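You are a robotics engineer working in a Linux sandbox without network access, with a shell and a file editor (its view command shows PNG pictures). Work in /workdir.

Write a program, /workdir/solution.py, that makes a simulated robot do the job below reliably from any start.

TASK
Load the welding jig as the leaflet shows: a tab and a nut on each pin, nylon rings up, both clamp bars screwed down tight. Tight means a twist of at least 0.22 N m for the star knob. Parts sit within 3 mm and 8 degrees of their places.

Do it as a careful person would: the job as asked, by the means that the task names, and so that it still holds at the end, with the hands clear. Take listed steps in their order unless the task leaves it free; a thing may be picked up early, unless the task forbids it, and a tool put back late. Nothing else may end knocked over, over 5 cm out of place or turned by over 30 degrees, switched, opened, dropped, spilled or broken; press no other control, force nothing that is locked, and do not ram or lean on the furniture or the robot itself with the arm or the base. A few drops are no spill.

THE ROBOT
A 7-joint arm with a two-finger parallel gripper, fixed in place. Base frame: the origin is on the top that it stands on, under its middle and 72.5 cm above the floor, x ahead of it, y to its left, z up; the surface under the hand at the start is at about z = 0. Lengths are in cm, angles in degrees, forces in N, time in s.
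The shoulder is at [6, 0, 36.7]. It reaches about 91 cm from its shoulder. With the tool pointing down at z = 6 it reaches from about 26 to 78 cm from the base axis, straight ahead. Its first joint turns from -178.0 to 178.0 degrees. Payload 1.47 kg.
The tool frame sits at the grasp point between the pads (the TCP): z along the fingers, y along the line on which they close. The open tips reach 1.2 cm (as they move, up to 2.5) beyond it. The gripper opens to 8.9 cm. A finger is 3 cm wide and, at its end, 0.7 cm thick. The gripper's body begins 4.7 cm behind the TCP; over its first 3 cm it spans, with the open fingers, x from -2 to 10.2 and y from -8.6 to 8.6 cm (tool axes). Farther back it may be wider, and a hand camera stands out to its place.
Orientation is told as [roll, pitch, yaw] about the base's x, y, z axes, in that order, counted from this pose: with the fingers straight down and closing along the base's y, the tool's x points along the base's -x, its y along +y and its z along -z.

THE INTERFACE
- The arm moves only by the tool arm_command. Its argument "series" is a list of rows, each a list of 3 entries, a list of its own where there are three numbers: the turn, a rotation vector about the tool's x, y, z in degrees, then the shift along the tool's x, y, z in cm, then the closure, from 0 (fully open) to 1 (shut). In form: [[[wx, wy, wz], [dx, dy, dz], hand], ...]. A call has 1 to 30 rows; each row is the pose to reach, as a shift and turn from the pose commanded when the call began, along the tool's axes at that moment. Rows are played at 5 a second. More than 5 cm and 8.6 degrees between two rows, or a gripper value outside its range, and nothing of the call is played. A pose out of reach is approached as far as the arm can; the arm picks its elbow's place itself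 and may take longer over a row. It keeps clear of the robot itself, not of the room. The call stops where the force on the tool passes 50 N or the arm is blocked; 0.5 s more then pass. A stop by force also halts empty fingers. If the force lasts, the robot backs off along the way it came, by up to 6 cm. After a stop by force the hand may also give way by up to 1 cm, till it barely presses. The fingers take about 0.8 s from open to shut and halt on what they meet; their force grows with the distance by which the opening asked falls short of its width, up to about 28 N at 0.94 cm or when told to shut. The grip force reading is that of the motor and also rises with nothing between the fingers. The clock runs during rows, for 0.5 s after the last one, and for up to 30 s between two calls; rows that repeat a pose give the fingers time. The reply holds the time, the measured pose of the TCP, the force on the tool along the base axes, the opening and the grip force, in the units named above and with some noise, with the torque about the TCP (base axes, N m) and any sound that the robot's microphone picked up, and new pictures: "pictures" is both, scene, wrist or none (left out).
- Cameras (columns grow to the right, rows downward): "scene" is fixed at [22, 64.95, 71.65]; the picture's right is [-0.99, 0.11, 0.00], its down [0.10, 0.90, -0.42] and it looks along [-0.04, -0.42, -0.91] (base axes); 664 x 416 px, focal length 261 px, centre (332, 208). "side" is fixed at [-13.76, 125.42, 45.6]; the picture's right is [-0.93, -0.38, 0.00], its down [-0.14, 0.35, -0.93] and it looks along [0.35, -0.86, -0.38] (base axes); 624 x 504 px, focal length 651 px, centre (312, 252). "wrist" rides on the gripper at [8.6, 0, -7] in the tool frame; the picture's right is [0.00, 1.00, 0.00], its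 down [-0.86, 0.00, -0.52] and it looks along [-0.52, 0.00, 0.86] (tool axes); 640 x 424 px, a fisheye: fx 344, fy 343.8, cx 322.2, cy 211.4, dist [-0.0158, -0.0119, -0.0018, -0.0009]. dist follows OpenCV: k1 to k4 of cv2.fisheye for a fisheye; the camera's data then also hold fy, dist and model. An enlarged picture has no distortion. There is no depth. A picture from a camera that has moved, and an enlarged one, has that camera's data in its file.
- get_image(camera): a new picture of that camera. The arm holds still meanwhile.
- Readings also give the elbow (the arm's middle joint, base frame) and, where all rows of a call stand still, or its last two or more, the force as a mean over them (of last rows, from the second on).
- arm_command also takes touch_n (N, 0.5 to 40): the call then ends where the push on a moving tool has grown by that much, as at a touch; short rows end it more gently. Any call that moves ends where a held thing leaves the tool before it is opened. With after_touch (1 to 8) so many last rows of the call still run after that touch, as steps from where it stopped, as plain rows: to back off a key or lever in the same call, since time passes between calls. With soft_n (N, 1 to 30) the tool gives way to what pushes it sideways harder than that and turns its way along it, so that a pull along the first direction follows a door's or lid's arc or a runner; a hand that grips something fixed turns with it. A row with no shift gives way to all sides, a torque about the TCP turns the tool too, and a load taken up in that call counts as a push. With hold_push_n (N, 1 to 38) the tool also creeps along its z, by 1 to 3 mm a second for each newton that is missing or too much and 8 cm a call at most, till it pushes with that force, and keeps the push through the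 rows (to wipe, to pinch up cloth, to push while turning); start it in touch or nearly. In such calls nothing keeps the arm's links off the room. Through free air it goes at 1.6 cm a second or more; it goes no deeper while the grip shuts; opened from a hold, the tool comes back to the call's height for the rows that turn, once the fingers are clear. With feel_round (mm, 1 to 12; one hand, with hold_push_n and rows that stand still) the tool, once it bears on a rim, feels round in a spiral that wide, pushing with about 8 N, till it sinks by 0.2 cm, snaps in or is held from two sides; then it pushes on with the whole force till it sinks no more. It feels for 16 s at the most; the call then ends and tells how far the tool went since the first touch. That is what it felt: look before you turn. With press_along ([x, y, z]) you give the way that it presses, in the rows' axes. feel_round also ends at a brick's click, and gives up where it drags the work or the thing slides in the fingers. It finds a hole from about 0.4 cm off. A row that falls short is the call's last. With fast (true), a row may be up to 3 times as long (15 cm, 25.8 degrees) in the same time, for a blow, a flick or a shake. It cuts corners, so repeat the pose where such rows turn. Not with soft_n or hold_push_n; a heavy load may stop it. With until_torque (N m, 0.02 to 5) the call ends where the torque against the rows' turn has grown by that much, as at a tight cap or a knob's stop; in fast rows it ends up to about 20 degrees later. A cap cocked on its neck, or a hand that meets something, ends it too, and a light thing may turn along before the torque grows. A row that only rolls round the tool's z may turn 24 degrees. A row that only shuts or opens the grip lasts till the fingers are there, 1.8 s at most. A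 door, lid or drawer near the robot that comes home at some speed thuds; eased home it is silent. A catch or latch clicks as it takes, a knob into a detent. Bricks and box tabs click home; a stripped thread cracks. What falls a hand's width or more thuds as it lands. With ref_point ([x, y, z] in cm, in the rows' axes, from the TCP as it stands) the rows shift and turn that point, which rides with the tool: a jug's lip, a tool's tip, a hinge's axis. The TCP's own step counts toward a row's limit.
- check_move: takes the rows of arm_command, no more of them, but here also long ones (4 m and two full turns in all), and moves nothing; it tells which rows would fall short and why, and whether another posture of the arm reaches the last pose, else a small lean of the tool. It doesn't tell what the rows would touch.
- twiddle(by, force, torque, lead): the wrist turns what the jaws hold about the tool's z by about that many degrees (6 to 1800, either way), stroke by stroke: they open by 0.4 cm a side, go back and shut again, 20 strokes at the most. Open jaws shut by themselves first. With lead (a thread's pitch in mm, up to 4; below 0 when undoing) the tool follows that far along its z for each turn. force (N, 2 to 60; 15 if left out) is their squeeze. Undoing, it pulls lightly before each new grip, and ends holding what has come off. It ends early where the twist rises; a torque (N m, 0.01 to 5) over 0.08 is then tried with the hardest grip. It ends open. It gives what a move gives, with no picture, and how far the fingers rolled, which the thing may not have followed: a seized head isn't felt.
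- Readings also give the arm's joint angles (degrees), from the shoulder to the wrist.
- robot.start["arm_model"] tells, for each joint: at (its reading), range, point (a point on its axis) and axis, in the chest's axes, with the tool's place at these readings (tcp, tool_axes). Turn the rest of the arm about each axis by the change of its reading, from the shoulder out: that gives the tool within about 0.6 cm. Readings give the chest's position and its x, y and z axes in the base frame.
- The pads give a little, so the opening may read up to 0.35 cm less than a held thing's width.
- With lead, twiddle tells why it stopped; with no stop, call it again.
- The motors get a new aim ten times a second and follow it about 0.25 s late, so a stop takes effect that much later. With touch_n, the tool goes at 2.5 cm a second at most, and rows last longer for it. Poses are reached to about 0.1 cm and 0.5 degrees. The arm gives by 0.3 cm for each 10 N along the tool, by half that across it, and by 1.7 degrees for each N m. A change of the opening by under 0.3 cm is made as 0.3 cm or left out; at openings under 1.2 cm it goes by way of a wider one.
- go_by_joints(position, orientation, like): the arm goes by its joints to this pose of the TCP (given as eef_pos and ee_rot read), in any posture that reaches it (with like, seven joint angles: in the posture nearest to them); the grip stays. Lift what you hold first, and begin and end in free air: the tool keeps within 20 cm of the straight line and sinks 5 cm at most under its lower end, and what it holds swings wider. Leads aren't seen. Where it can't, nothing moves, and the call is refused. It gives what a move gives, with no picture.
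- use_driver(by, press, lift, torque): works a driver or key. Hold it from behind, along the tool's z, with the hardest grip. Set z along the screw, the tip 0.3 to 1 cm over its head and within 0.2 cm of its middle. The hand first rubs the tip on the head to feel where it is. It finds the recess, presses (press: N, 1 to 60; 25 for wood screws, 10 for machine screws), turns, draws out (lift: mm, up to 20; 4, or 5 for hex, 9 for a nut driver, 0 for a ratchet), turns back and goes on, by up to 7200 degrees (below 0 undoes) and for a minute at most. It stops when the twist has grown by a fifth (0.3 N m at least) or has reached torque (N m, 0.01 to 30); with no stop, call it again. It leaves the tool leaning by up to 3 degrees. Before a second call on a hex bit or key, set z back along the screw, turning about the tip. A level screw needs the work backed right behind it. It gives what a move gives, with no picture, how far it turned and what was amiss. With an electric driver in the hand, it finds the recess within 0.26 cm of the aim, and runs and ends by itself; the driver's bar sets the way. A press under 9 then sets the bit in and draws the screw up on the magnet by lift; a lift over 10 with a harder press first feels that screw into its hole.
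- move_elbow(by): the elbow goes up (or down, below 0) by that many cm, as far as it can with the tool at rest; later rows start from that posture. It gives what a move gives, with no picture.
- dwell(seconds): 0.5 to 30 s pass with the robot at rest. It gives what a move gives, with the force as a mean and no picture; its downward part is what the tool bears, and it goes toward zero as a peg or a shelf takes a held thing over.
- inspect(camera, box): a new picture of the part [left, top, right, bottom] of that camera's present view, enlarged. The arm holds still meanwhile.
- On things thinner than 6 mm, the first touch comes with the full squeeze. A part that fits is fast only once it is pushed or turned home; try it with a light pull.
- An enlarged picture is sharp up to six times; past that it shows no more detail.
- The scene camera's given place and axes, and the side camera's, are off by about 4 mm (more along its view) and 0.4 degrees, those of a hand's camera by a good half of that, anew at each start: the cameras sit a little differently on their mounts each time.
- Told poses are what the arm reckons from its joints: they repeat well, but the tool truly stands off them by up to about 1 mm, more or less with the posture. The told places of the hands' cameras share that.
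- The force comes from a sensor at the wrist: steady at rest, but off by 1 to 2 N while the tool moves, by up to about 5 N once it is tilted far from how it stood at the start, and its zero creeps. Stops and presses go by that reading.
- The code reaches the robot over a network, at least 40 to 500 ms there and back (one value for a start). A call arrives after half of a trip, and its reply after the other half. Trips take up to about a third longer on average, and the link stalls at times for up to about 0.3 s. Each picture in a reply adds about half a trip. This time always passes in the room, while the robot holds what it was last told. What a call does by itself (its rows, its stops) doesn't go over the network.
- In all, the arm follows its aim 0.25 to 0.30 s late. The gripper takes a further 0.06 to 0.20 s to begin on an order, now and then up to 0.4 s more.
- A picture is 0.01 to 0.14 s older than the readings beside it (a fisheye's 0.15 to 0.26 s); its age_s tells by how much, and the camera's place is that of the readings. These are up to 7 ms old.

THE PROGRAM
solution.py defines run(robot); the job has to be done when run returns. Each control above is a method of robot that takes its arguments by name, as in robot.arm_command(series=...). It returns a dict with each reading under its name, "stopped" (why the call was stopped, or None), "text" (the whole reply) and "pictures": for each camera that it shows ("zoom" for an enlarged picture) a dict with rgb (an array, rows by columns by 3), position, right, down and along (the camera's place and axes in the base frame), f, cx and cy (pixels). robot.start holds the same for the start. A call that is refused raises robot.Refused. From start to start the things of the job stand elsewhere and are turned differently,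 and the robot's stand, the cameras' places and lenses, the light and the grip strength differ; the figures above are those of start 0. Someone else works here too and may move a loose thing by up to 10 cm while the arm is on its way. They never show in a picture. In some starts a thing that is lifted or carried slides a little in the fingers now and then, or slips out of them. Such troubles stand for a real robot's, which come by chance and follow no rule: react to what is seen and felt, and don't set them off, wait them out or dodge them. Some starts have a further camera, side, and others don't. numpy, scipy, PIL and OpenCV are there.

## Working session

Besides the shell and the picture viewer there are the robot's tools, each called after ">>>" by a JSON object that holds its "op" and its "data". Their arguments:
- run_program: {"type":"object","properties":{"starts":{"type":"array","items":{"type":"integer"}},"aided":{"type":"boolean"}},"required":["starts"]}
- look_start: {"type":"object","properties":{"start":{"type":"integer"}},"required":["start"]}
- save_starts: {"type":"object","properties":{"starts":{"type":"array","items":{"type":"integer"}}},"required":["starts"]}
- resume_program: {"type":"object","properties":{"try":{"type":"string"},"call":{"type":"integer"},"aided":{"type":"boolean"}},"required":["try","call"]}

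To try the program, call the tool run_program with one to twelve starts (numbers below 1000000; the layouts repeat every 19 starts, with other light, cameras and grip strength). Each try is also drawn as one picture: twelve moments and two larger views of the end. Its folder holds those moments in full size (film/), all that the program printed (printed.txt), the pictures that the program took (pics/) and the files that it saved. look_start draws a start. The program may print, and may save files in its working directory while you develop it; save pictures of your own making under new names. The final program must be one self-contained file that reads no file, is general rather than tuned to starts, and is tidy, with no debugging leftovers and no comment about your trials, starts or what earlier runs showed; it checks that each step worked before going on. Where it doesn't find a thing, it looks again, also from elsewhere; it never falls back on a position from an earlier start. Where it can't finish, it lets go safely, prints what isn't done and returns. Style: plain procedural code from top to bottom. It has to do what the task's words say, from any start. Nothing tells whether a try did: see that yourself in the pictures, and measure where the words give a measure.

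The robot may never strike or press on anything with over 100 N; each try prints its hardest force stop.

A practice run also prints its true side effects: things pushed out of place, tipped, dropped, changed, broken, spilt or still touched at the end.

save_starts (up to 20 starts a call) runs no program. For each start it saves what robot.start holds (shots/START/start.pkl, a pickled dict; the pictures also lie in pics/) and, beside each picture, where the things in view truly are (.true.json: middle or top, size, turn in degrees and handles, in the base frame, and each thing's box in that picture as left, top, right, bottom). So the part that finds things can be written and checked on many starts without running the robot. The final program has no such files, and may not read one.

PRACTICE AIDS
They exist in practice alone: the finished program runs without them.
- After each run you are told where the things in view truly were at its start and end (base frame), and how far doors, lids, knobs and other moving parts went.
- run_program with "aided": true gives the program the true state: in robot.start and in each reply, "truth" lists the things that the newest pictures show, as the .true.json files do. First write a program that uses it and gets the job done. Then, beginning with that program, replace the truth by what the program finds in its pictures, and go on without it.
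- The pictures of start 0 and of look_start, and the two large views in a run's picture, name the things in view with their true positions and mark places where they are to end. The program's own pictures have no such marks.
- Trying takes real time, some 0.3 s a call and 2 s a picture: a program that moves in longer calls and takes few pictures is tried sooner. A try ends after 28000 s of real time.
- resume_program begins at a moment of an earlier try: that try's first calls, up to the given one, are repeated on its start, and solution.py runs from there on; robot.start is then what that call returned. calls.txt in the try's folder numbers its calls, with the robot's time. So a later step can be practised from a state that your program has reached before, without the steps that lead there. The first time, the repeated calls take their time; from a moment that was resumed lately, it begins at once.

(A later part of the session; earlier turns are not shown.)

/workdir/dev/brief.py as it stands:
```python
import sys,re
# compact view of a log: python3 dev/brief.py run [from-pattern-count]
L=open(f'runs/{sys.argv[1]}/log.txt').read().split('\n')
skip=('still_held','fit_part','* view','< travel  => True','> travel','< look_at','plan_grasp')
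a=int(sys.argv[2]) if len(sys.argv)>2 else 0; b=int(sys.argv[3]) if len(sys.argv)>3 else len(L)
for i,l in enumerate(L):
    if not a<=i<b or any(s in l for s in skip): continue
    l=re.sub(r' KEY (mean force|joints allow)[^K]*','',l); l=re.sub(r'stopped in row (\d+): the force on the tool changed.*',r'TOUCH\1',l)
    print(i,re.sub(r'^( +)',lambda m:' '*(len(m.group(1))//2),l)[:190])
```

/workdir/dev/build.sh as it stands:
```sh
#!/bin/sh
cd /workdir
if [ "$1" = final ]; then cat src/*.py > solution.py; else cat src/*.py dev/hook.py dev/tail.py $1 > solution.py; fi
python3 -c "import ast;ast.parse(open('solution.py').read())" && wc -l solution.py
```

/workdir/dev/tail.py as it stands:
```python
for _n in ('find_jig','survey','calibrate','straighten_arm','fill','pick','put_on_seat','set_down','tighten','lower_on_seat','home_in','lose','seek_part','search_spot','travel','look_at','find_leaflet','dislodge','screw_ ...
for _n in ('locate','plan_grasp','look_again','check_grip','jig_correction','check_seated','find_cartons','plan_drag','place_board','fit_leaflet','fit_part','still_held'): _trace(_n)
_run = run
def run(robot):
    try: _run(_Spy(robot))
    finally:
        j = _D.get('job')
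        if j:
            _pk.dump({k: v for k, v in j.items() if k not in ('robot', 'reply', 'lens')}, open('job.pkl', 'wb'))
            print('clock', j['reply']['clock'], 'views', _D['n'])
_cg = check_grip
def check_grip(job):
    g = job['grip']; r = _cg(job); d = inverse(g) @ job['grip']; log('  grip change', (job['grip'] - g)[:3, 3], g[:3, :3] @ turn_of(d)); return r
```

>>> {"op": "run_program", "data": {"starts": [38,39,40,41,42,43,44,45,46,47]}}

```text
start 38: the program ran to its end; ended at 991 s after 349 calls; force stops 0; side effects: none; picture: runs/022_start38/film.png
truly, at the start (base frame, cm): strap tab middle [12.2, 75.1, 2.3], turned 17.0 degrees; nylon insert nut middle [22.5, -3.3, 0.6], turned -80.0 degrees; strap tab middle [21.1, 77.5, 2.3], turned 12.0 degrees; nylon insert nut middle [31.1, 9.6, 0.6], turned 166.0 degrees; strap tab middle [14.3, 67.4, 2.3], turned 14.0 degrees; nylon insert nut middle [34.2, 49.8, 0.6], turned 24.0 degrees; strap tab middle [23.2, 69.8, 2.3], turned 18.0 degrees; nylon insert nut middle [11.3, 29.7, 0.6], turned -108.0 degrees; clamp bar middle [11.3, 47.1, 0.7], turned -163.0 degrees; clamp bar middle [19.8, 18.7, 0.7], turned 160.0 degrees; star knob middle [31.4, 18.2, 1.4], turned 40.0 degrees; star knob middle [34.5, 30.6, 1.4], turned -124.0 degrees
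truly, at the end (base frame, cm): strap tab middle [24.5, 39.5, 3.1], turned 0.0 degrees; nylon insert nut middle [24.6, 31.5, 4.0], turned -29.0 degrees; strap tab middle [24.5, 31.5, 3.1], turned 0.0 degrees; nylon insert nut middle [24.5, 39.4, 4.0], turned -150.0 degrees; strap tab middle [24.5, 48.5, 3.1], turned 0.0 degrees; nylon insert nut middle [24.5, 56.6, 4.0], turned 29.0 degrees; strap tab middle [24.5, 56.5, 3.1], turned 0.0 degrees; nylon insert nut middle [24.5, 48.5, 4.0], turned -90.0 degrees; clamp bar middle [26.5, 52.5, 4.1], turned -89.0 degrees; clamp bar middle [26.6, 35.4, 4.1], turned -90.0 degrees; star knob middle [26.6, 35.5, 6.1], turned 43.0 degrees; star knob middle [26.6, 52.5, 6.1], turned -144.0 degrees; leaflet middle [52.3, 40.9, 13.3], turned -101.0 degrees; parts board middle [17.7, 72.5, 1.0], turned -75.0 degrees
The jig is loaded and both knobs are tight.

start 39: the program ran to its end; ended at 1046 s after 360 calls; force stops 0; side effects: none; picture: runs/022_start39/film.png
truly, at the start (base frame, cm): strap tab middle [71.5, 41.2, 2.3], turned -63.0 degrees; nylon insert nut middle [52.9, 5.2, 0.6], turned -45.0 degrees; strap tab middle [75.4, 32.9, 2.3], turned -68.0 degrees; nylon insert nut middle [47.9, -4.4, 0.6], turned 10.0 degrees; strap tab middle [64.3, 37.7, 2.3], turned -66.0 degrees; nylon insert nut middle [50.7, 29.3, 0.6], turned 46.0 degrees; strap tab middle [68.2, 29.4, 2.3], turned -62.0 degrees; nylon insert nut middle [21.0, -24.0, 0.6], turned 40.0 degrees; clamp bar middle [60.9, 5.0, 0.7], turned -116.0 degrees; clamp bar middle [31.5, -4.8, 0.7], turned 16.0 degrees; star knob middle [19.8, -13.0, 1.4], turned 29.0 degrees; star knob middle [38.5, -19.5, 1.4], turned 173.0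 degrees; leaflet middle [69.4, -9.1, 13.3], turned -136.0 degrees
truly, at the end (base frame, cm): strap tab middle [39.5, 5.0, 3.1], turned -45.0 degrees; nylon insert nut middle [51.6, 17.0, 4.0], turned -14.0 degrees; strap tab middle [45.3, 10.6, 3.1], turned -45.0 degrees; nylon insert nut middle [45.2, 10.6, 4.0], turned 45.0 degrees; strap tab middle [51.7, 16.9, 3.1], turned -45.0 degrees; nylon insert nut middle [57.2, 22.6, 4.0], turned 46.0 degrees; strap tab middle [57.3, 22.6, 3.1], turned -45.0 degrees; nylon insert nut middle [39.6, 4.9, 4.0], turned 106.0 degrees; clamp bar middle [56.0, 18.4, 4.1], turned -135.0 degrees; clamp bar middle [43.9, 6.3, 4.1], turned 45.0 degrees; star knob middle [43.9, 6.3, 6.1], turned 61.0 degrees; star knob middle [55.9, 18.4, 6.1], turned -160.0 degrees; leaflet middle [69.4, -9.1, 13.3], turned -136.0 degrees; parts board middle [69.8, 35.3, 1.0], turned -155.0 degrees
The jig is loaded and both knobs are tight.

start 40: the program ran to its end; ended at 822 s after 341 calls; force stops 0; side effects: none; picture: runs/022_start40/film.png
truly, at the start (base frame, cm): strap tab middle [62.8, 30.8, 2.3], turned -53.0 degrees; nylon insert nut middle [36.7, -13.8, 0.6], turned -37.0 degrees; strap tab middle [68.0, 23.2, 2.3], turned -58.0 degrees; nylon insert nut middle [32.3, 11.5, 0.6], turned -91.0 degrees; strap tab middle [56.2, 26.2, 2.3], turned -56.0 degrees; nylon insert nut middle [21.9, 7.5, 0.6], turned -112.0 degrees; strap tab middle [61.4, 18.7, 2.3], turned -52.0 degrees; nylon insert nut middle [23.5, -31.1, 0.6], turned -162.0 degrees; clamp bar middle [27.5, -16.7, 0.7], turned -128.0 degrees; clamp bar middle [31.7, -29.0, 0.7], turned -28.0 degrees; star knob middle [15.1, -23.6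, 1.4], turned -158.0 degrees; star knob middle [18.7, -0.9, 1.4], turned 49.0 degrees; leaflet middle [59.0, -15.2, 13.3], turned -129.0 degrees; carton of torch cups middle [35.7, -47.0, 4.5], turned -139.0 degrees
truly, at the end (base frame, cm): strap tab middle [32.6, -2.1, 3.1], turned -45.0 degrees; nylon insert nut middle [38.2, 3.6, 4.0], turned -15.0 degrees; strap tab middle [38.2, 3.6, 3.1], turned -45.0 degrees; nylon insert nut middle [50.2, 15.6, 4.0], turned -77.0 degrees; strap tab middle [44.6, 9.9, 3.1], turned -45.0 degrees; nylon insert nut middle [44.6, 9.9, 4.0], turned -136.0 degrees; strap tab middle [50.2, 15.6, 3.1], turned -45.0 degrees; nylon insert nut middle [32.6, -2.1, 4.0], turned -135.0 degrees; clamp bar middle [48.9, 11.4, 4.1], turned 45.0 degrees; clamp bar middle [36.9, -0.7, 4.1], turned 45.0 degrees; star knob middle [36.8, -0.7, 6.1], turned -104.0 degrees; star knob middle [48.8, 11.3, 6.1], turned 36.0 degrees; leaflet middle [59.0, -15.2, 13.3], turned -129.0 degrees; parts board middle [62.1, 24.7, 1.0], turned -145.0 degrees
The jig is loaded and both knobs are tight.

start 41: the program ran to its end; ended at 960 s after 350 calls; force stops 0; side effects: none; picture: runs/022_start41/film.png
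truly, at the start (base frame, cm): strap tab middle [65.7, 43.7, 2.3], turned -75.0 degrees; nylon insert nut middle [49.3, 10.5, 0.6], turned 47.0 degrees; strap tab middle [67.8, 34.7, 2.3], turned -80.0 degrees; nylon insert nut middle [39.2, 24.7, 0.6], turned 1.0 degrees; strap tab middle [57.9, 41.8, 2.3], turned -78.0 degrees; nylon insert nut middle [22.4, 4.5, 0.6], turned -21.0 degrees; strap tab middle [60.0, 32.9, 2.3], turned -74.0 degrees; nylon insert nut middle [37.8, -10.2, 0.6], turned -134.0 degrees; clamp bar middle [17.6, -5.4, 0.7], turned -107.0 degrees; clamp bar middle [28.5, -8.7, 0.7], turned -132.0 degrees; star knob middle [24.5, -24.3, 1.4], turned 111.0 degrees; star knob middle [31.6, -15.0, 1.4], turned 75.0 degrees; leaflet middle [63.7, -4.9, 13.3], turned -135.0 degrees
truly, at the end (base frame, cm): strap tab middle [32.5, 5.0, 3.1], turned 135.0 degrees; nylon insert nut middle [44.6, 16.9, 4.0], turned 44.0 degrees; strap tab middle [38.1, 10.6, 3.1], turned -45.0 degrees; nylon insert nut middle [50.2, 22.6, 4.0], turned -15.0 degrees; strap tab middle [44.5, 16.9, 3.1], turned -45.0 degrees; nylon insert nut middle [38.1, 10.6, 4.0], turned -15.0 degrees; strap tab middle [50.1, 22.6, 3.1], turned -45.0 degrees; nylon insert nut middle [32.5, 4.9, 4.0], turned -76.0 degrees; clamp bar middle [36.8, 6.3, 4.1], turned 45.0 degrees; clamp bar middle [48.9, 18.3, 4.1], turned -135.0 degrees; star knob middle [36.8, 6.3, 6.1], turned 156.0 degrees; star knob middle [48.8, 18.4, 6.1], turned 72.0 degrees; leaflet middle [63.7, -4.9, 13.3], turned -135.0 degrees
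The jig is loaded and both knobs are tight.

start 42: the program ran to its end; ended at 930 s after 334 calls; force stops 0; side effects: none; picture: runs/022_start42/film.png
truly, at the start (base frame, cm): strap tab middle [71.5, -24.8, 2.3], turned -102.0 degrees; nylon insert nut middle [14.4, -36.4, 0.6], turned 51.0 degrees; strap tab middle [69.4, -33.8, 2.3], turned -107.0 degrees; nylon insert nut middle [3.4, -15.6, 0.6], turned 129.0 degrees; strap tab middle [63.7, -22.9, 2.3], turned -105.0 degrees; nylon insert nut middle [22.5, -16.9, 0.6], turned -117.0 degrees; strap tab middle [61.6, -31.9, 2.3], turned -101.0 degrees; nylon insert nut middle [27.7, -14.0, 0.6], turned 45.0 degrees; clamp bar middle [7.1, -31.4, 0.7], turned -11.0 degrees; clamp bar middle [0.8, -38.2, 0.7], turned -17.0 degrees; star knob middle [-1.9, -23.3, 1.4], turned -164.0 degrees; star knob middle [-13.4, -33.1, 1.4], turned -112.0 degrees; carton of torch cups middle [-8.0, -58.5, 4.5], turned 176.0 degrees; leaflet middle [31.9, -52.4, 13.3], turned -171.0 degrees
truly, at the end (base frame, cm): strap tab middle [21.5, -24.5, 3.1], turned -90.0 degrees; nylon insert nut middle [29.5, -24.5, 4.0], turned 60.0 degrees; strap tab middle [29.5, -24.5, 3.1], turned -90.0 degrees; nylon insert nut middle [21.5, -24.5, 4.0], turned 180.0 degrees; strap tab middle [38.5, -24.5, 3.1], turned -90.0 degrees; nylon insert nut middle [38.5, -24.5, 4.0], turned -119.0 degrees; strap tab middle [46.5, -24.5, 3.1], turned -90.0 degrees; nylon insert nut middle [46.5, -24.5, 4.0], turned 60.0 degrees; clamp bar middle [42.6, -26.6, 4.1], turned 0.0 degrees; clamp bar middle [25.5, -26.6, 4.1], turned 0.0 degrees; star knob middle [42.5, -26.6, 6.1], turned -168.0 degrees; star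 knob middle [25.5, -26.6, 6.1], turned 28.0 degrees; leaflet middle [31.9, -52.4, 13.3], turned -171.0 degrees
The jig is loaded and both knobs are tight.

start 43: the program ran to its end; ended at 1606 s after 732 calls; force stops 0; side effects: none; picture: runs/022_start43/film.png
truly, at the start (base frame, cm): strap tab middle [20.5, -4.8, 2.3], turned 24.0 degrees; nylon insert nut middle [13.0, -25.8, 0.6], turned -93.0 degrees; strap tab middle [29.0, -1.3, 2.3], turned 19.0 degrees; nylon insert nut middle [14.0, -68.0, 0.6], turned 144.0 degrees; strap tab middle [23.5, -12.2, 2.3], turned 21.0 degrees; nylon insert nut middle [36.0, -40.1, 0.6], turned 0.0 degrees; strap tab middle [32.0, -8.8, 2.3], turned 25.0 degrees; nylon insert nut middle [32.6, -59.1, 0.6], turned 48.0 degrees; clamp bar middle [9.8, -40.5, 0.7], turned 14.0 degrees; clamp bar middle [35.5, -74.2, 0.7], turned 0.0 degrees; star knob middle [33.1, -52.8, 1.4], turned 18.0 degrees; star knob middle [27.1, -63.6, 1.4], turned -15.0 degrees; leaflet middle [53.2, -33.4, 13.3], turned -77.0 degrees; parts board middle [26.3, -6.8, 1.0], turned -68.0 degrees
truly, at the end (base frame, cm): strap tab middle [24.4, -40.5, 3.1], turned 0.0 degrees; nylon insert nut middle [24.5, -23.5, 4.0], turned -90.0 degrees; strap tab middle [24.5, -48.5, 3.1], turned 0.0 degrees; nylon insert nut middle [24.5, -48.6, 4.0], turned 150.0 degrees; strap tab middle [24.5, -23.5, 3.1], turned 0.0 degrees; nylon insert nut middle [24.5, -31.5, 4.0], turned -30.0 degrees; strap tab middle [24.5, -31.6, 3.1], turned 0.0 degrees; nylon insert nut middle [24.4, -40.5, 4.0], turned 27.0 degrees; clamp bar middle [26.6, -27.5, 4.1], turned 90.0 degrees; clamp bar middle [30.4, -81.4, 0.7], turned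 3.0 degrees; star knob middle [33.1, -52.8, 1.4], turned 18.0 degrees; star knob middle [27.1, -63.6, 1.4], turned -15.0 degrees; leaflet middle [53.2, -33.4, 13.3], turned -77.0 degrees; parts board middle [26.3, -6.8, 1.0], turned -68.0 degrees
Not done: the bar at 8.5 cm along the jig isn't in place.

start 44: the program ran to its end; ended at 1112 s after 433 calls; force stops 0; side effects: none; picture: runs/022_start44/film.png
truly, at the start (base frame, cm): strap tab middle [68.9, 30.2, 2.3], turned -31.0 degrees; nylon insert nut middle [47.9, 1.2, 0.6], turned -23.0 degrees; strap tab middle [76.6, 25.2, 2.3], turned -36.0 degrees; nylon insert nut middle [35.4, 15.0, 0.6], turned -170.0 degrees; strap tab middle [64.5, 23.6, 2.3], turned -34.0 degrees; nylon insert nut middle [51.5, -2.7, 0.6], turned 66.0 degrees; strap tab middle [72.2, 18.5, 2.3], turned -30.0 degrees; nylon insert nut middle [23.8, -10.0, 0.6], turned 115.0 degrees; clamp bar middle [18.6, -21.4, 0.7], turned 43.0 degrees; clamp bar middle [33.8, -18.6, 0.7], turned -152.0 degrees; star knob middle [27.0, -28.1, 1.4], turned -43.0 degrees; star knob middle [39.0, -7.1, 1.4], turned 37.0 degrees; leaflet middle [61.2, -14.0, 13.3], turned -141.0 degrees; carton of torch cups middle [35.7, -47.0, 4.5], turned -139.0 degrees
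truly, at the end (base frame, cm): strap tab middle [38.1, 3.6, 3.1], turned -45.0 degrees; nylon insert nut middle [50.2, 15.6, 4.0], turned -14.0 degrees; strap tab middle [32.6, -2.1, 3.1], turned -45.0 degrees; nylon insert nut middle [44.6, 9.9, 4.0], turned 165.0 degrees; strap tab middle [50.2, 15.5, 3.1], turned -45.0 degrees; nylon insert nut middle [38.2, 3.5, 4.0], turned 45.0 degrees; strap tab middle [44.5, 9.9, 3.1], turned -45.0 degrees; nylon insert nut middle [32.6, -2.1, 4.0], turned 166.0 degrees; clamp bar middle [36.7, -0.7, 4.1], turned 45.0 degrees; clamp bar middle [48.8, 11.3, 4.1], turned -135.0 degrees; star knob middle [36.8, -0.7, 6.1], turned -22.0 degrees; star knob middle [48.8, 11.3, 6.1], turned 38.0 degrees; leaflet middle [61.2, -14.0, 13.3], turned -141.0 degrees
The jig is loaded and both knobs are tight.

start 45: the program ran to its end; ended at 1002 s after 399 calls; force stops 0; side effects: none; picture: runs/022_start45/film.png
truly, at the start (base frame, cm): strap tab middle [54.8, 24.0, 2.3], turned -47.0 degrees; nylon insert nut middle [21.0, -26.5, 0.6], turned -84.0 degrees; strap tab middle [60.8, 17.1, 2.3], turned -52.0 degrees; nylon insert nut middle [30.9, -33.1, 0.6], turned 178.0 degrees; strap tab middle [48.7, 18.8, 2.3], turned -50.0 degrees; nylon insert nut middle [27.7, 5.4, 0.6], turned 121.0 degrees; strap tab middle [54.7, 11.9, 2.3], turned -46.0 degrees; nylon insert nut middle [20.0, -16.2, 0.6], turned 34.0 degrees; clamp bar middle [45.0, -11.0, 0.7], turned -126.0 degrees; clamp bar middle [13.4, -26.7, 0.7], turned 141.0 degrees; star knob middle [8.3, -39.0, 1.4], turned -115.0 degrees; star knob middle [31.2, -18.7, 1.4], turned 157.0 degrees; leaflet middle [57.9, -18.8, 13.3],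 turned -140.0 degrees; carton of torch cups middle [28.6, -54.1, 4.5], turned -139.0 degrees
truly, at the end (base frame, cm): strap tab middle [25.4, -9.2, 3.1], turned 135.0 degrees; nylon insert nut middle [31.1, -3.5, 4.0], turned -75.0 degrees; strap tab middle [31.0, -3.5, 3.1], turned 135.0 degrees; nylon insert nut middle [25.5, -9.2, 4.0], turned -135.0 degrees; strap tab middle [43.2, 8.5, 3.1], turned -45.0 degrees; nylon insert nut middle [43.2, 8.5, 4.0], turned 106.0 degrees; strap tab middle [37.5, 2.8, 3.1], turned -45.0 degrees; nylon insert nut middle [37.5, 2.8, 4.0], turned 105.0 degrees; clamp bar middle [41.7, 4.2, 4.1], turned -135.0 degrees; clamp bar middle [29.7, -7.7, 4.1], turned -135.0 degrees; star knob middle [29.7, -7.8, 6.1], turned -122.0 degrees; star knob middle [41.8, 4.2, 6.1], turned 177.0 degrees; leaflet middle [57.9, -18.8, 13.3], turned -140.0 degrees; parts board middle [54.7, 17.9, 1.0], turned -139.0 degrees
The jig is loaded and both knobs are tight.

start 46: the program ran to its end; ended at 972 s after 424 calls; force stops 0; side effects: none; picture: runs/022_start46/film.png
truly, at the start (base frame, cm): strap tab middle [18.8, 17.8, 2.3], turned 33.0 degrees; nylon insert nut middle [41.5, -21.4, 0.6], turned -166.0 degrees; strap tab middle [26.7, 22.4, 2.3], turned 28.0 degrees; nylon insert nut middle [13.9, -59.0, 0.6], turned -98.0 degrees; strap tab middle [22.9, 10.9, 2.3], turned 30.0 degrees; nylon insert nut middle [13.7, -23.7, 0.6], turned -106.0 degrees; strap tab middle [30.8, 15.5, 2.3], turned 34.0 degrees; nylon insert nut middle [16.8, -18.8, 0.6], turned 48.0 degrees; clamp bar middle [28.0, -49.6, 0.7], turned -173.0 degrees; clamp bar middle [31.3, -42.6, 0.7], turned 3.0 degrees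; star knob middle [15.3, -53.7, 1.4], turned -113.0 degrees; star knob middle [10.3, -37.2, 1.4], turned -146.0 degrees
truly, at the end (base frame, cm): strap tab middle [24.5, -20.5, 3.1], turned 0.0 degrees; nylon insert nut middle [24.5, -20.5, 4.0], turned -150.0 degrees; strap tab middle [24.5, -28.5, 3.1], turned 0.0 degrees; nylon insert nut middle [24.5, -28.5, 4.0], turned -88.0 degrees; strap tab middle [24.5, -3.5, 3.1], turned -1.0 degrees; nylon insert nut middle [24.5, -11.5, 4.0], turned -30.0 degrees; strap tab middle [24.5, -11.5, 3.1], turned 0.0 degrees; nylon insert nut middle [24.5, -3.6, 4.0], turned 30.0 degrees; clamp bar middle [26.5, -24.5, 4.1], turned -90.0 degrees; clamp bar middle [26.5, -7.4, 4.1], turned 90.0 degrees; star knob middle [26.5, -24.5, 6.1], turned -118.0 degrees; star knob middle [26.5, -7.5, 6.1], turned 137.0 degrees; leaflet middle [55.9, -16.4, 13.3], turned -87.0 degrees
The jig is loaded and both knobs are tight.

start 47: the program ran to its end; ended at 1091 s after 375 calls; force stops 0; side effects: none; picture: runs/022_start47/film.png
truly, at the start (base frame, cm): strap tab middle [25.3, 68.5, 2.3], turned 0.0 degrees; nylon insert nut middle [32.3, 14.5, 0.6], turned -2.0 degrees; strap tab middle [34.5, 68.2, 2.3], turned -5.0 degrees; nylon insert nut middle [39.5, 22.3, 0.6], turned 46.0 degrees; strap tab middle [24.9, 60.5, 2.3], turned -3.0 degrees; nylon insert nut middle [11.4, 37.4, 0.6], turned -36.0 degrees; strap tab middle [34.1, 60.2, 2.3], turned 1.0 degrees; nylon insert nut middle [34.3, 27.2, 0.6], turned -41.0 degrees; clamp bar middle [21.8, 0.1, 0.7], turned -110.0 degrees; clamp bar middle [34.1, 4.6, 0.7], turned 103.0 degrees; star knob middle [45.1, 0.3, 1.4], turned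 -37.0 degrees; star knob middle [39.2, 35.1, 1.4], turned 132.0 degrees; carton of torch cups middle [58.5, -8.0, 4.5], turned -94.0 degrees; leaflet middle [55.3, 33.4, 13.3], turned -84.0 degrees
truly, at the end (base frame, cm): strap tab middle [24.6, 29.5, 3.1], turned 0.0 degrees; nylon insert nut middle [24.6, 21.5, 4.0], turned 30.0 degrees; strap tab middle [24.5, 21.5, 3.1], turned 0.0 degrees; nylon insert nut middle [24.5, 29.5, 4.0], turned 90.0 degrees; strap tab middle [24.5, 46.5, 3.1], turned 0.0 degrees; nylon insert nut middle [24.6, 46.5, 4.0], turned -30.0 degrees; strap tab middle [24.6, 38.5, 3.1], turned 0.0 degrees; nylon insert nut middle [24.5, 38.5, 4.0], turned -30.0 degrees; clamp bar middle [26.6, 25.6, 4.1], turned 90.0 degrees; clamp bar middle [26.6, 42.6, 4.1], turned 90.0 degrees; star knob middle [26.6, 25.5, 6.1], turned 2.0 degrees; star knob middle [26.6, 42.5, 6.1], turned 115.0 degrees; leaflet middle [55.3, 33.4, 13.3], turned -84.0 degrees; parts board middle [29.7, 64.3, 1.0], turned -92.0 degrees
The jig is loaded and both knobs are tight.
```

```bash
cd /workdir; ls runs/022_start43; tail -5 runs/022_start43/calls.txt | cut -c1-200; awk '{print $0}' runs/022_start43/calls.txt | cut -c1-110 | sed -n '255,330p'
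```

```text
calls.txt
film
film.png
pics
printed.txt
solution.py
728 1597.5 s arm_command
729 1599.1 s arm_command
730 1601.1 s arm_command
731 1602.5 s arm_command
732 1606.3 s arm_command
255 325.4 s inspect
256 326.6 s arm_command
257 327.6 s arm_command
258 328.6 s arm_command
259 333.2 s arm_command
260 334.6 s arm_command
261 336.2 s arm_command
262 336.3 s inspect
263 336.7 s check_move
264 340.9 s arm_command
265 340.9 s inspect
266 342.4 s arm_command
267 343.8 s arm_command
268 345.4 s arm_command
269 347.0 s arm_command
270 349.4 s arm_command
271 349.7 s check_move
272 353.5 s arm_command
273 353.6 s inspect
274 354.0 s inspect
275 355.2 s arm_command
276 356.2 s arm_command
277 357.2 s arm_command
278 363.1 s arm_command
279 364.7 s arm_command
280 366.5 s arm_command
281 366.6 s inspect
282 382.2 s check_move
283 387.5 s arm_command
284 387.5 s inspect
285 400.8 s arm_command
286 402.4 s arm_command
287 404.4 s arm_command
288 406.2 s arm_command
289 408.0 s arm_command
290 409.5 s arm_command
291 426.5 s check_move
292 426.6 s check_move
293 426.7 s check_move
294 426.9 s check_move
295 426.9 s check_move
296 427.1 s check_move
297 427.2 s check_move
298 427.3 s check_move
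299 427.4 s check_move
300 427.5 s check_move
301 427.6 s check_move
302 427.7 s check_move
303 427.9 s check_move
304 428.0 s check_move
305 428.1 s check_move
306 428.2 s check_move
307 428.3 s check_move
308 428.4 s check_move
309 428.6 s check_move
310 428.7 s check_move
311 428.8 s check_move
312 429.0 s check_move
313 429.1 s check_move
314 429.2 s check_move
315 429.4 s check_move
316 436.0 s arm_command
317 436.8 s arm_command
318 438.6 s go_by_joints
319 438.7 s check_move
320 442.5 s arm_command
321 442.6 s inspect
322 445.0 s arm_command
323 445.1 s check_move
324 448.3 s arm_command
325 448.4 s inspect
326 448.6 s check_move
327 451.7 s arm_command
328 451.7 s inspect
329 452.0 s check_move
330 456.4 s arm_command
```

View /workdir/runs/022_start43/film.png

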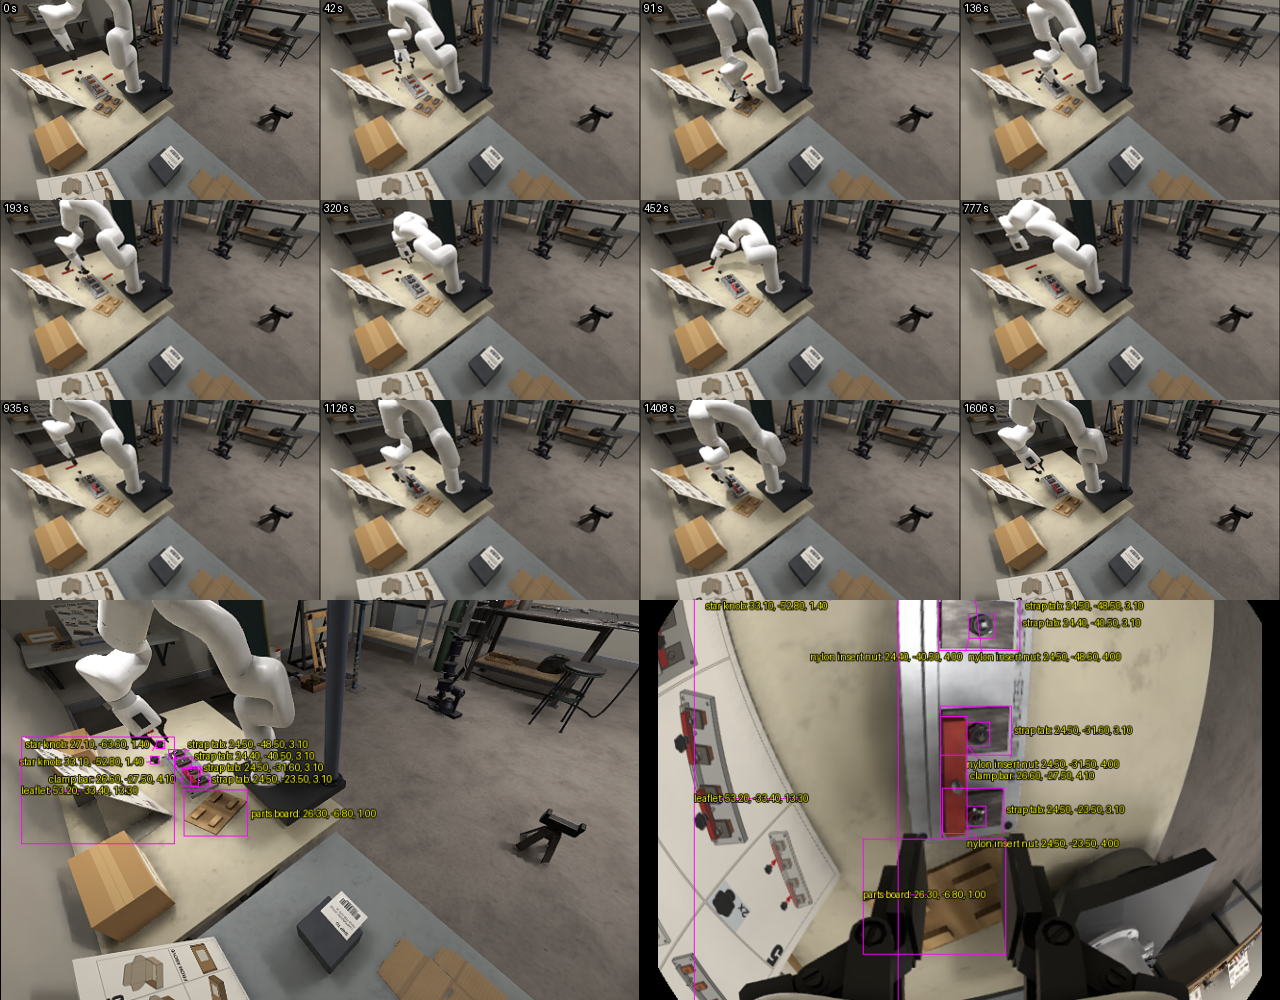

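```bash
cd /workdir; cp solution.py tmp/final_022.py; dev/build.sh
```

```text
1806 solution.py
```

>>> {"op": "run_program", "data": {"starts": [43], "aided": true}}

```text
start 43: the program ran to its end; ended at 969 s after 429 calls; force stops 0; side effects: none; picture: runs/023_start43/film.png
truly, at the start (base frame, cm): strap tab middle [20.5, -4.8, 2.3], turned 24.0 degrees; nylon insert nut middle [13.0, -25.8, 0.6], turned -93.0 degrees; strap tab middle [29.0, -1.3, 2.3], turned 19.0 degrees; nylon insert nut middle [14.0, -68.0, 0.6], turned 144.0 degrees; strap tab middle [23.5, -12.2, 2.3], turned 21.0 degrees; nylon insert nut middle [36.0, -40.1, 0.6], turned 0.0 degrees; strap tab middle [32.0, -8.8, 2.3], turned 25.0 degrees; nylon insert nut middle [32.6, -59.1, 0.6], turned 48.0 degrees; clamp bar middle [9.8, -40.5, 0.7], turned 14.0 degrees; clamp bar middle [35.5, -74.2, 0.7], turned 0.0 degrees; star knob middle [33.1, -52.8, 1.4], turned 18.0 degrees; star knob middle [27.1, -63.6, 1.4], turned -15.0 degrees; leaflet middle [53.2, -33.4, 13.3], turned -77.0 degrees; parts board middle [26.3, -6.8, 1.0], turned -68.0 degrees
truly, at the end (base frame, cm): strap tab middle [24.5, -40.5, 3.1], turned 0.0 degrees; nylon insert nut middle [24.5, -23.5, 4.0], turned -90.0 degrees; strap tab middle [24.5, -48.5, 3.1], turned 0.0 degrees; nylon insert nut middle [24.5, -48.5, 4.0], turned -151.0 degrees; strap tab middle [24.5, -23.5, 3.1], turned 0.0 degrees; nylon insert nut middle [24.5, -31.5, 4.0], turned -30.0 degrees; strap tab middle [24.5, -31.5, 3.1], turned 0.0 degrees; nylon insert nut middle [24.5, -40.6, 4.0], turned 30.0 degrees; clamp bar middle [26.6, -27.5, 4.1], turned 90.0 degrees; clamp bar middle [26.5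, -44.4, 4.1], turned 90.0 degrees; star knob middle [26.5, -27.5, 6.1], turned -17.0 degrees; star knob middle [26.5, -44.5, 6.1], turned -16.0 degrees; leaflet middle [53.2, -33.4, 13.3], turned -77.0 degrees; parts board middle [26.3, -6.8, 1.0], turned -68.0 degrees
The jig is loaded and both knobs are tight.
clock 968.5 views 93
```

```bash
cd /workdir; python3 dev/brief.py 023_start43 | grep -n -E 'fill bar|fill knob' ; python3 dev/brief.py 023_start43 | sed -n '/> fill bar/,/> fill knob/p' | grep -v -E 'look_at|home_in|! check' | cut -c1-200 | tail -90; ls runs/022_start43/pics | wc -l; ls runs/022_start43/pics | tail -130 | grep png | tr '\n' ' '
```

```text
395:645 > fill bar [26.61 -27.58 4.10 | az -90.0 lean 0.0]
423:686 > fill bar [26.62 -44.58 4.10 | az -90.0 lean 0.0]
452:728 > fill knob [26.61 -27.58 6.85 | az -90.0 lean 0.0]
493:785 > fill knob [26.62 -44.58 6.85 | az -90.0 lean 0.0]
645 > fill bar [26.61 -27.58 4.10 | az -90.0 lean 0.0]
646  > pick <bar [9.93 -40.56 0.70 | az 14.3 lean 0.0]> [26.61 -27.58 4.10 | az -90.0 lean 0.0]
649    . t475 [9.92 -40.53 7.06 | az -166.0 lean 0.3] w3.36 F [0.0, -0.1, -0.3] M [0.0, 0.02, 0.0] J [-50, 25, -29, 139, 34, 21, 56]  g0
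653   - look_again <bar [9.93 -40.56 0.70 | az 14.3 lean 0.0]> => True 
655   . t476 [9.88 -40.58 6.93 | az -166.0 lean 0.3] w3.36 F [0.0, 0.1, -0.1] M [-0.04, 0.02, 0.0] J [-50, 25, -29, 139, 34, 21, 56]  g0
656   . t478 [9.87 -40.50 4.98 | az -166.0 lean 0.2] w3.36 F [-0.1, -0.1, -0.3] M [-0.01, 0.01, 0.01] J [-53, 28, -25, 138, 38, 19, 53]  g0
657   . t480 [9.91 -40.62 2.90 | az -165.5 lean 0.3] w3.36 F [-0.2, 0.2, -0.4] M [-0.06, -0.01, 0.01] J [-57, 32, -21, 136, 41, 17, 49]  g0
658   . t481 [9.91 -40.62 2.90 | az -165.5 lean 0.3] w1.80 F [-0.2, 0.2, -0.3] M [-0.1, -0.03, -0.01] J [-57, 32, -21, 136, 41, 17, 49]  g28
659   . t484 [9.92 -40.59 6.98 | az -165.5 lean 0.3] w1.80 F [0.1, 0.1, -2.6] M [-0.05, 0.03, 0.01] J [-50, 25, -29, 139, 34, 22, 55]  g28
661  < pick  => True 
662  > put_on_seat [26.61 -27.58 4.10 | az -90.0 lean 0.0]
664    . t488 [26.70 -27.54 10.12 | az -89.7 lean 0.2] w1.80 F [-0.2, 0.3, -2.5] M [-0.07, 0.0, 0.0] J [-29, 8, -21, 154, 8, 18, 30]  g27
668   - check_grip  => True 
669    grip change [ 0.12 -0.11  0.02] [-0.11  0.32 -0.43]
671   - jig_correction [26.61 -27.58 4.10 | az -90.0 lean 0.0] => [0.07 0.06 -0.06 | az 0.0 lean 0.0] 
672   > lower_on_seat [26.65 -27.53 4.04 | az 90.0 lean 0.0]
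674     . t489 [26.54 -27.40 9.63 | az -90.2 lean 0.7] w1.80 F [0.1, 0.1, -2.1] M [-0.04, 0.04, 0.01] J [-30, 9, -20, 154, 11, 17, 29]  g28
675     . t490 [26.62 -27.44 9.38 | az -90.2 lean 0.5] w1.80 F [0.2, 0.1, -2.3] M [-0.05, 0.05, 0.01] J [-30, 9, -20, 154, 11, 17, 28]  g27
676     . t491 [26.56 -27.41 9.12 | az -90.2 lean 0.2] w1.80 F [0.2, 0.4, -2.4] M [-0.09, 0.05, 0.0] J [-31, 10, -19, 154, 13, 16, 27]  g28
678    . t497 [26.58 -27.43 6.31 | az -90.2 lean 0.4] w1.80 F [-0.1, 0.1, -2.3] M [-0.03, 0.01, 0.02] J [-34, 16, -13, 153, 20, 11, 22] TOUCH26
679   < lower_on_seat  => 0.04 
680   . t498 [26.59 -27.44 6.31 | az -89.7 lean 0.4] w2.48 F [0.1, 0.2, -0.4] M [-0.06, 0.04, 0.0] J [-35, 16, -13, 153, 19, 11, 22]  g0
681   . t500 [26.55 -27.45 11.28 | az -89.8 lean 0.4] w2.48 F [-0.1, 0.0, -0.4] M [-0.02, 0.01, 0.0] J [-27, 5, -24, 154, 5, 20, 32]  g0
682  < put_on_seat  => True 
684  - check_seated <bar [26.65 -27.55 4.09 | az 90.0 lean 0.2]> [26.61 -27.58 4.10 | az -90.0 lean 0.0] => True 
685 < fill  => <bar [26.69 -27.54 4.10 | az -90.1 lean 1.2]> (1.2s)
686 > fill bar [26.62 -44.58 4.10 | az -90.0 lean 0.0]
687  > pick <bar [35.53 -74.23 0.70 | az 0.3 lean 0.0]> [26.62 -44.58 4.10 | az -90.0 lean 0.0]
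690    . t519 [32.71 -72.66 7.22 | az 152.1 lean 34.9] w5.08 F [-0.2, 0.2, 0.0] M [-0.05, 0.0, 0.01] J [-65, 72, -18, 55, 65, 42, 94]  g0
694   - look_again <bar [35.53 -74.23 0.70 | az 0.3 lean 0.0]> => True 
696   . t532 [32.84 -72.87 7.31 | az 152.1 lean 34.9] w5.08 F [0.0, 0.0, -0.2] M [-0.03, 0.02, 0.0] J [-65, 73, -18, 53, 64, 43, 95]  g0
697   . t534 [34.12 -73.46 5.36 | az 152.1 lean 34.9] w5.08 F [0.3, -0.2, -0.1] M [-0.02, 0.04, 0.0] J [-65, 79, -18, 45, 63, 43, 98]  g0
698   . t536 [35.37 -74.15 3.38 | az 152.1 lean 34.9] w5.08 F [0.6, -0.4, 0.3] M [0.02, 0.09, 0.02] J [-68, 89, -19, 29, 60, 45, 105]  g0
699   . t538 [35.27 -74.34 3.78 | az 152.4 lean 35.3] w1.80 F [-0.9, -0.9, 3.3] M [-0.03, -0.03, 0.03] J [-67, 88, -19, 30, 61, 45, 104]  g28
700   . t541 [32.87 -72.79 6.86 | az 151.9 lean 34.7] w1.80 F [0.0, -0.1, -2.3] M [-0.02, -0.01, 0.01] J [-65, 73, -17, 53, 64, 43, 95]  g28
702  < pick  => True (25.6s)
703  > put_on_seat [26.62 -44.58 4.10 | az -90.0 lean 0.0]
705    . t546 [26.75 -44.82 10.98 | az -89.6 lean 35.1] w1.80 F [0.4, -0.2, -2.5] M [0.03, 0.07, 0.02] J [-61, 49, -12, 82, 19, 84, 9]  g27
709   - check_grip  => True 
710    grip change [-0.05 -0.27 -0.05] [ 0.21 -0.68 -0.25]
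712   - jig_correction [26.62 -44.58 4.10 | az -90.0 lean 0.0] => [0.08 0.04 0.01 | az 0.0 lean 0.0] 
713   > lower_on_seat [26.68 -44.55 4.11 | az 90.0 lean 0.0]
715     . t548 [26.63 -44.84 10.53 | az -89.9 lean 34.8] w1.80 F [0.4, -0.2, -2.3] M [0.01, 0.07, 0.03] J [-60, 49, -13, 82, 19, 83, 9]  g28
716     . t548 [26.54 -44.73 10.29 | az -90.1 lean 34.4] w1.80 F [0.1, -0.2, -2.4] M [0.01, 0.03, 0.01] J [-61, 49, -13, 84, 20, 82, 8]  g28
717     . t550 [26.58 -44.93 9.90 | az -89.8 lean 34.7] w1.80 F [0.2, 0.1, -2.3] M [-0.02, 0.06, 0.02] J [-61, 50, -12, 82, 19, 82, 8]  g28
719    . t551 [26.62 -44.83 9.55 | az -89.8 lean 34.7] w1.80 F [0.2, 0.0, -2.5] M [0.0, 0.05, 0.02] J [-60, 50, -12, 82, 19, 82, 8] TOUCH6
720    . t560 [26.45 -44.63 7.11 | az -89.8 lean 33.4] w1.80 F [0.9, -1.3, -2.7] M [-0.08, 0.05, 0.02] J [-60, 51, -12, 85, 20, 77, 7] stopped in row 15: it sank and bears again, or is held from
721   < lower_on_seat  => -0.02 
722   . t561 [26.45 -44.64 7.10 | az -89.8 lean 33.5] w2.48 F [0.3, 0.1, -0.3] M [-0.02, 0.06, 0.03] J [-60, 51, -12, 85, 20, 77, 7]  g0
723   . t563 [26.41 -44.70 12.08 | az -89.8 lean 33.4] w2.48 F [0.4, -0.4, -0.2] M [0.04, 0.07, 0.03] J [-60, 46, -13, 85, 19, 82, 8]  g0
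724  < put_on_seat  => True 
726  - check_seated <bar [26.57 -44.41 4.09 | az 89.9 lean 1.3]> [26.62 -44.58 4.10 | az -90.0 lean 0.0] => True 
727 < fill  => <bar [26.59 -44.46 4.12 | az -89.8 lean 0.4]> (26.4s)
728 > fill knob [26.61 -27.58 6.85 | az -90.0 lean 0.0]
356
531_zoom.png 534_zoom.png 537_zoom.png 541_zoom.png 545_zoom.png 548_zoom.png 552_zoom.png 555_zoom.png 558_zoom.png 563_zoom.png 566_zoom.png 569_zoom.png 578_zoom.png 581_zoom.png 584_zoom.png 587_zoom.png 590_zoom.png 593_zoom.png 597_zoom.png 600_zoom.png 603_zoom.png 606_zoom.png 609_zoom.png 622_zoom.png 625_zoom.png 629_zoom.png 633_zoom.png 636_zoom.png 640_zoom.png 643_zoom.png 646_zoom.png 649_zoom.png 652_zoom.png 661_zoom.png 664_zoom.png 668_zoom.png 677_zoom.png 680_zoom.png 683_zoom.png 687_zoom.png 690_zoom.png 693_zoom.png 697_zoom.png 701_zoom.png 704_zoom.png 708_zoom.png 711_zoom.png 714_zoom.png 717_zoom.png 720_zoom.png 729_zoom.png 732_zoom.png 735_zoom.png 739_zoom.png 742_zoom.png 745_zoom.png 748_zoom.png 761_zoom.png 764_zoom.png 768_zoom.png 771_zoom.png 774_zoom.png 779_zoom.png 782_zoom.png 785_zoom.png 
```

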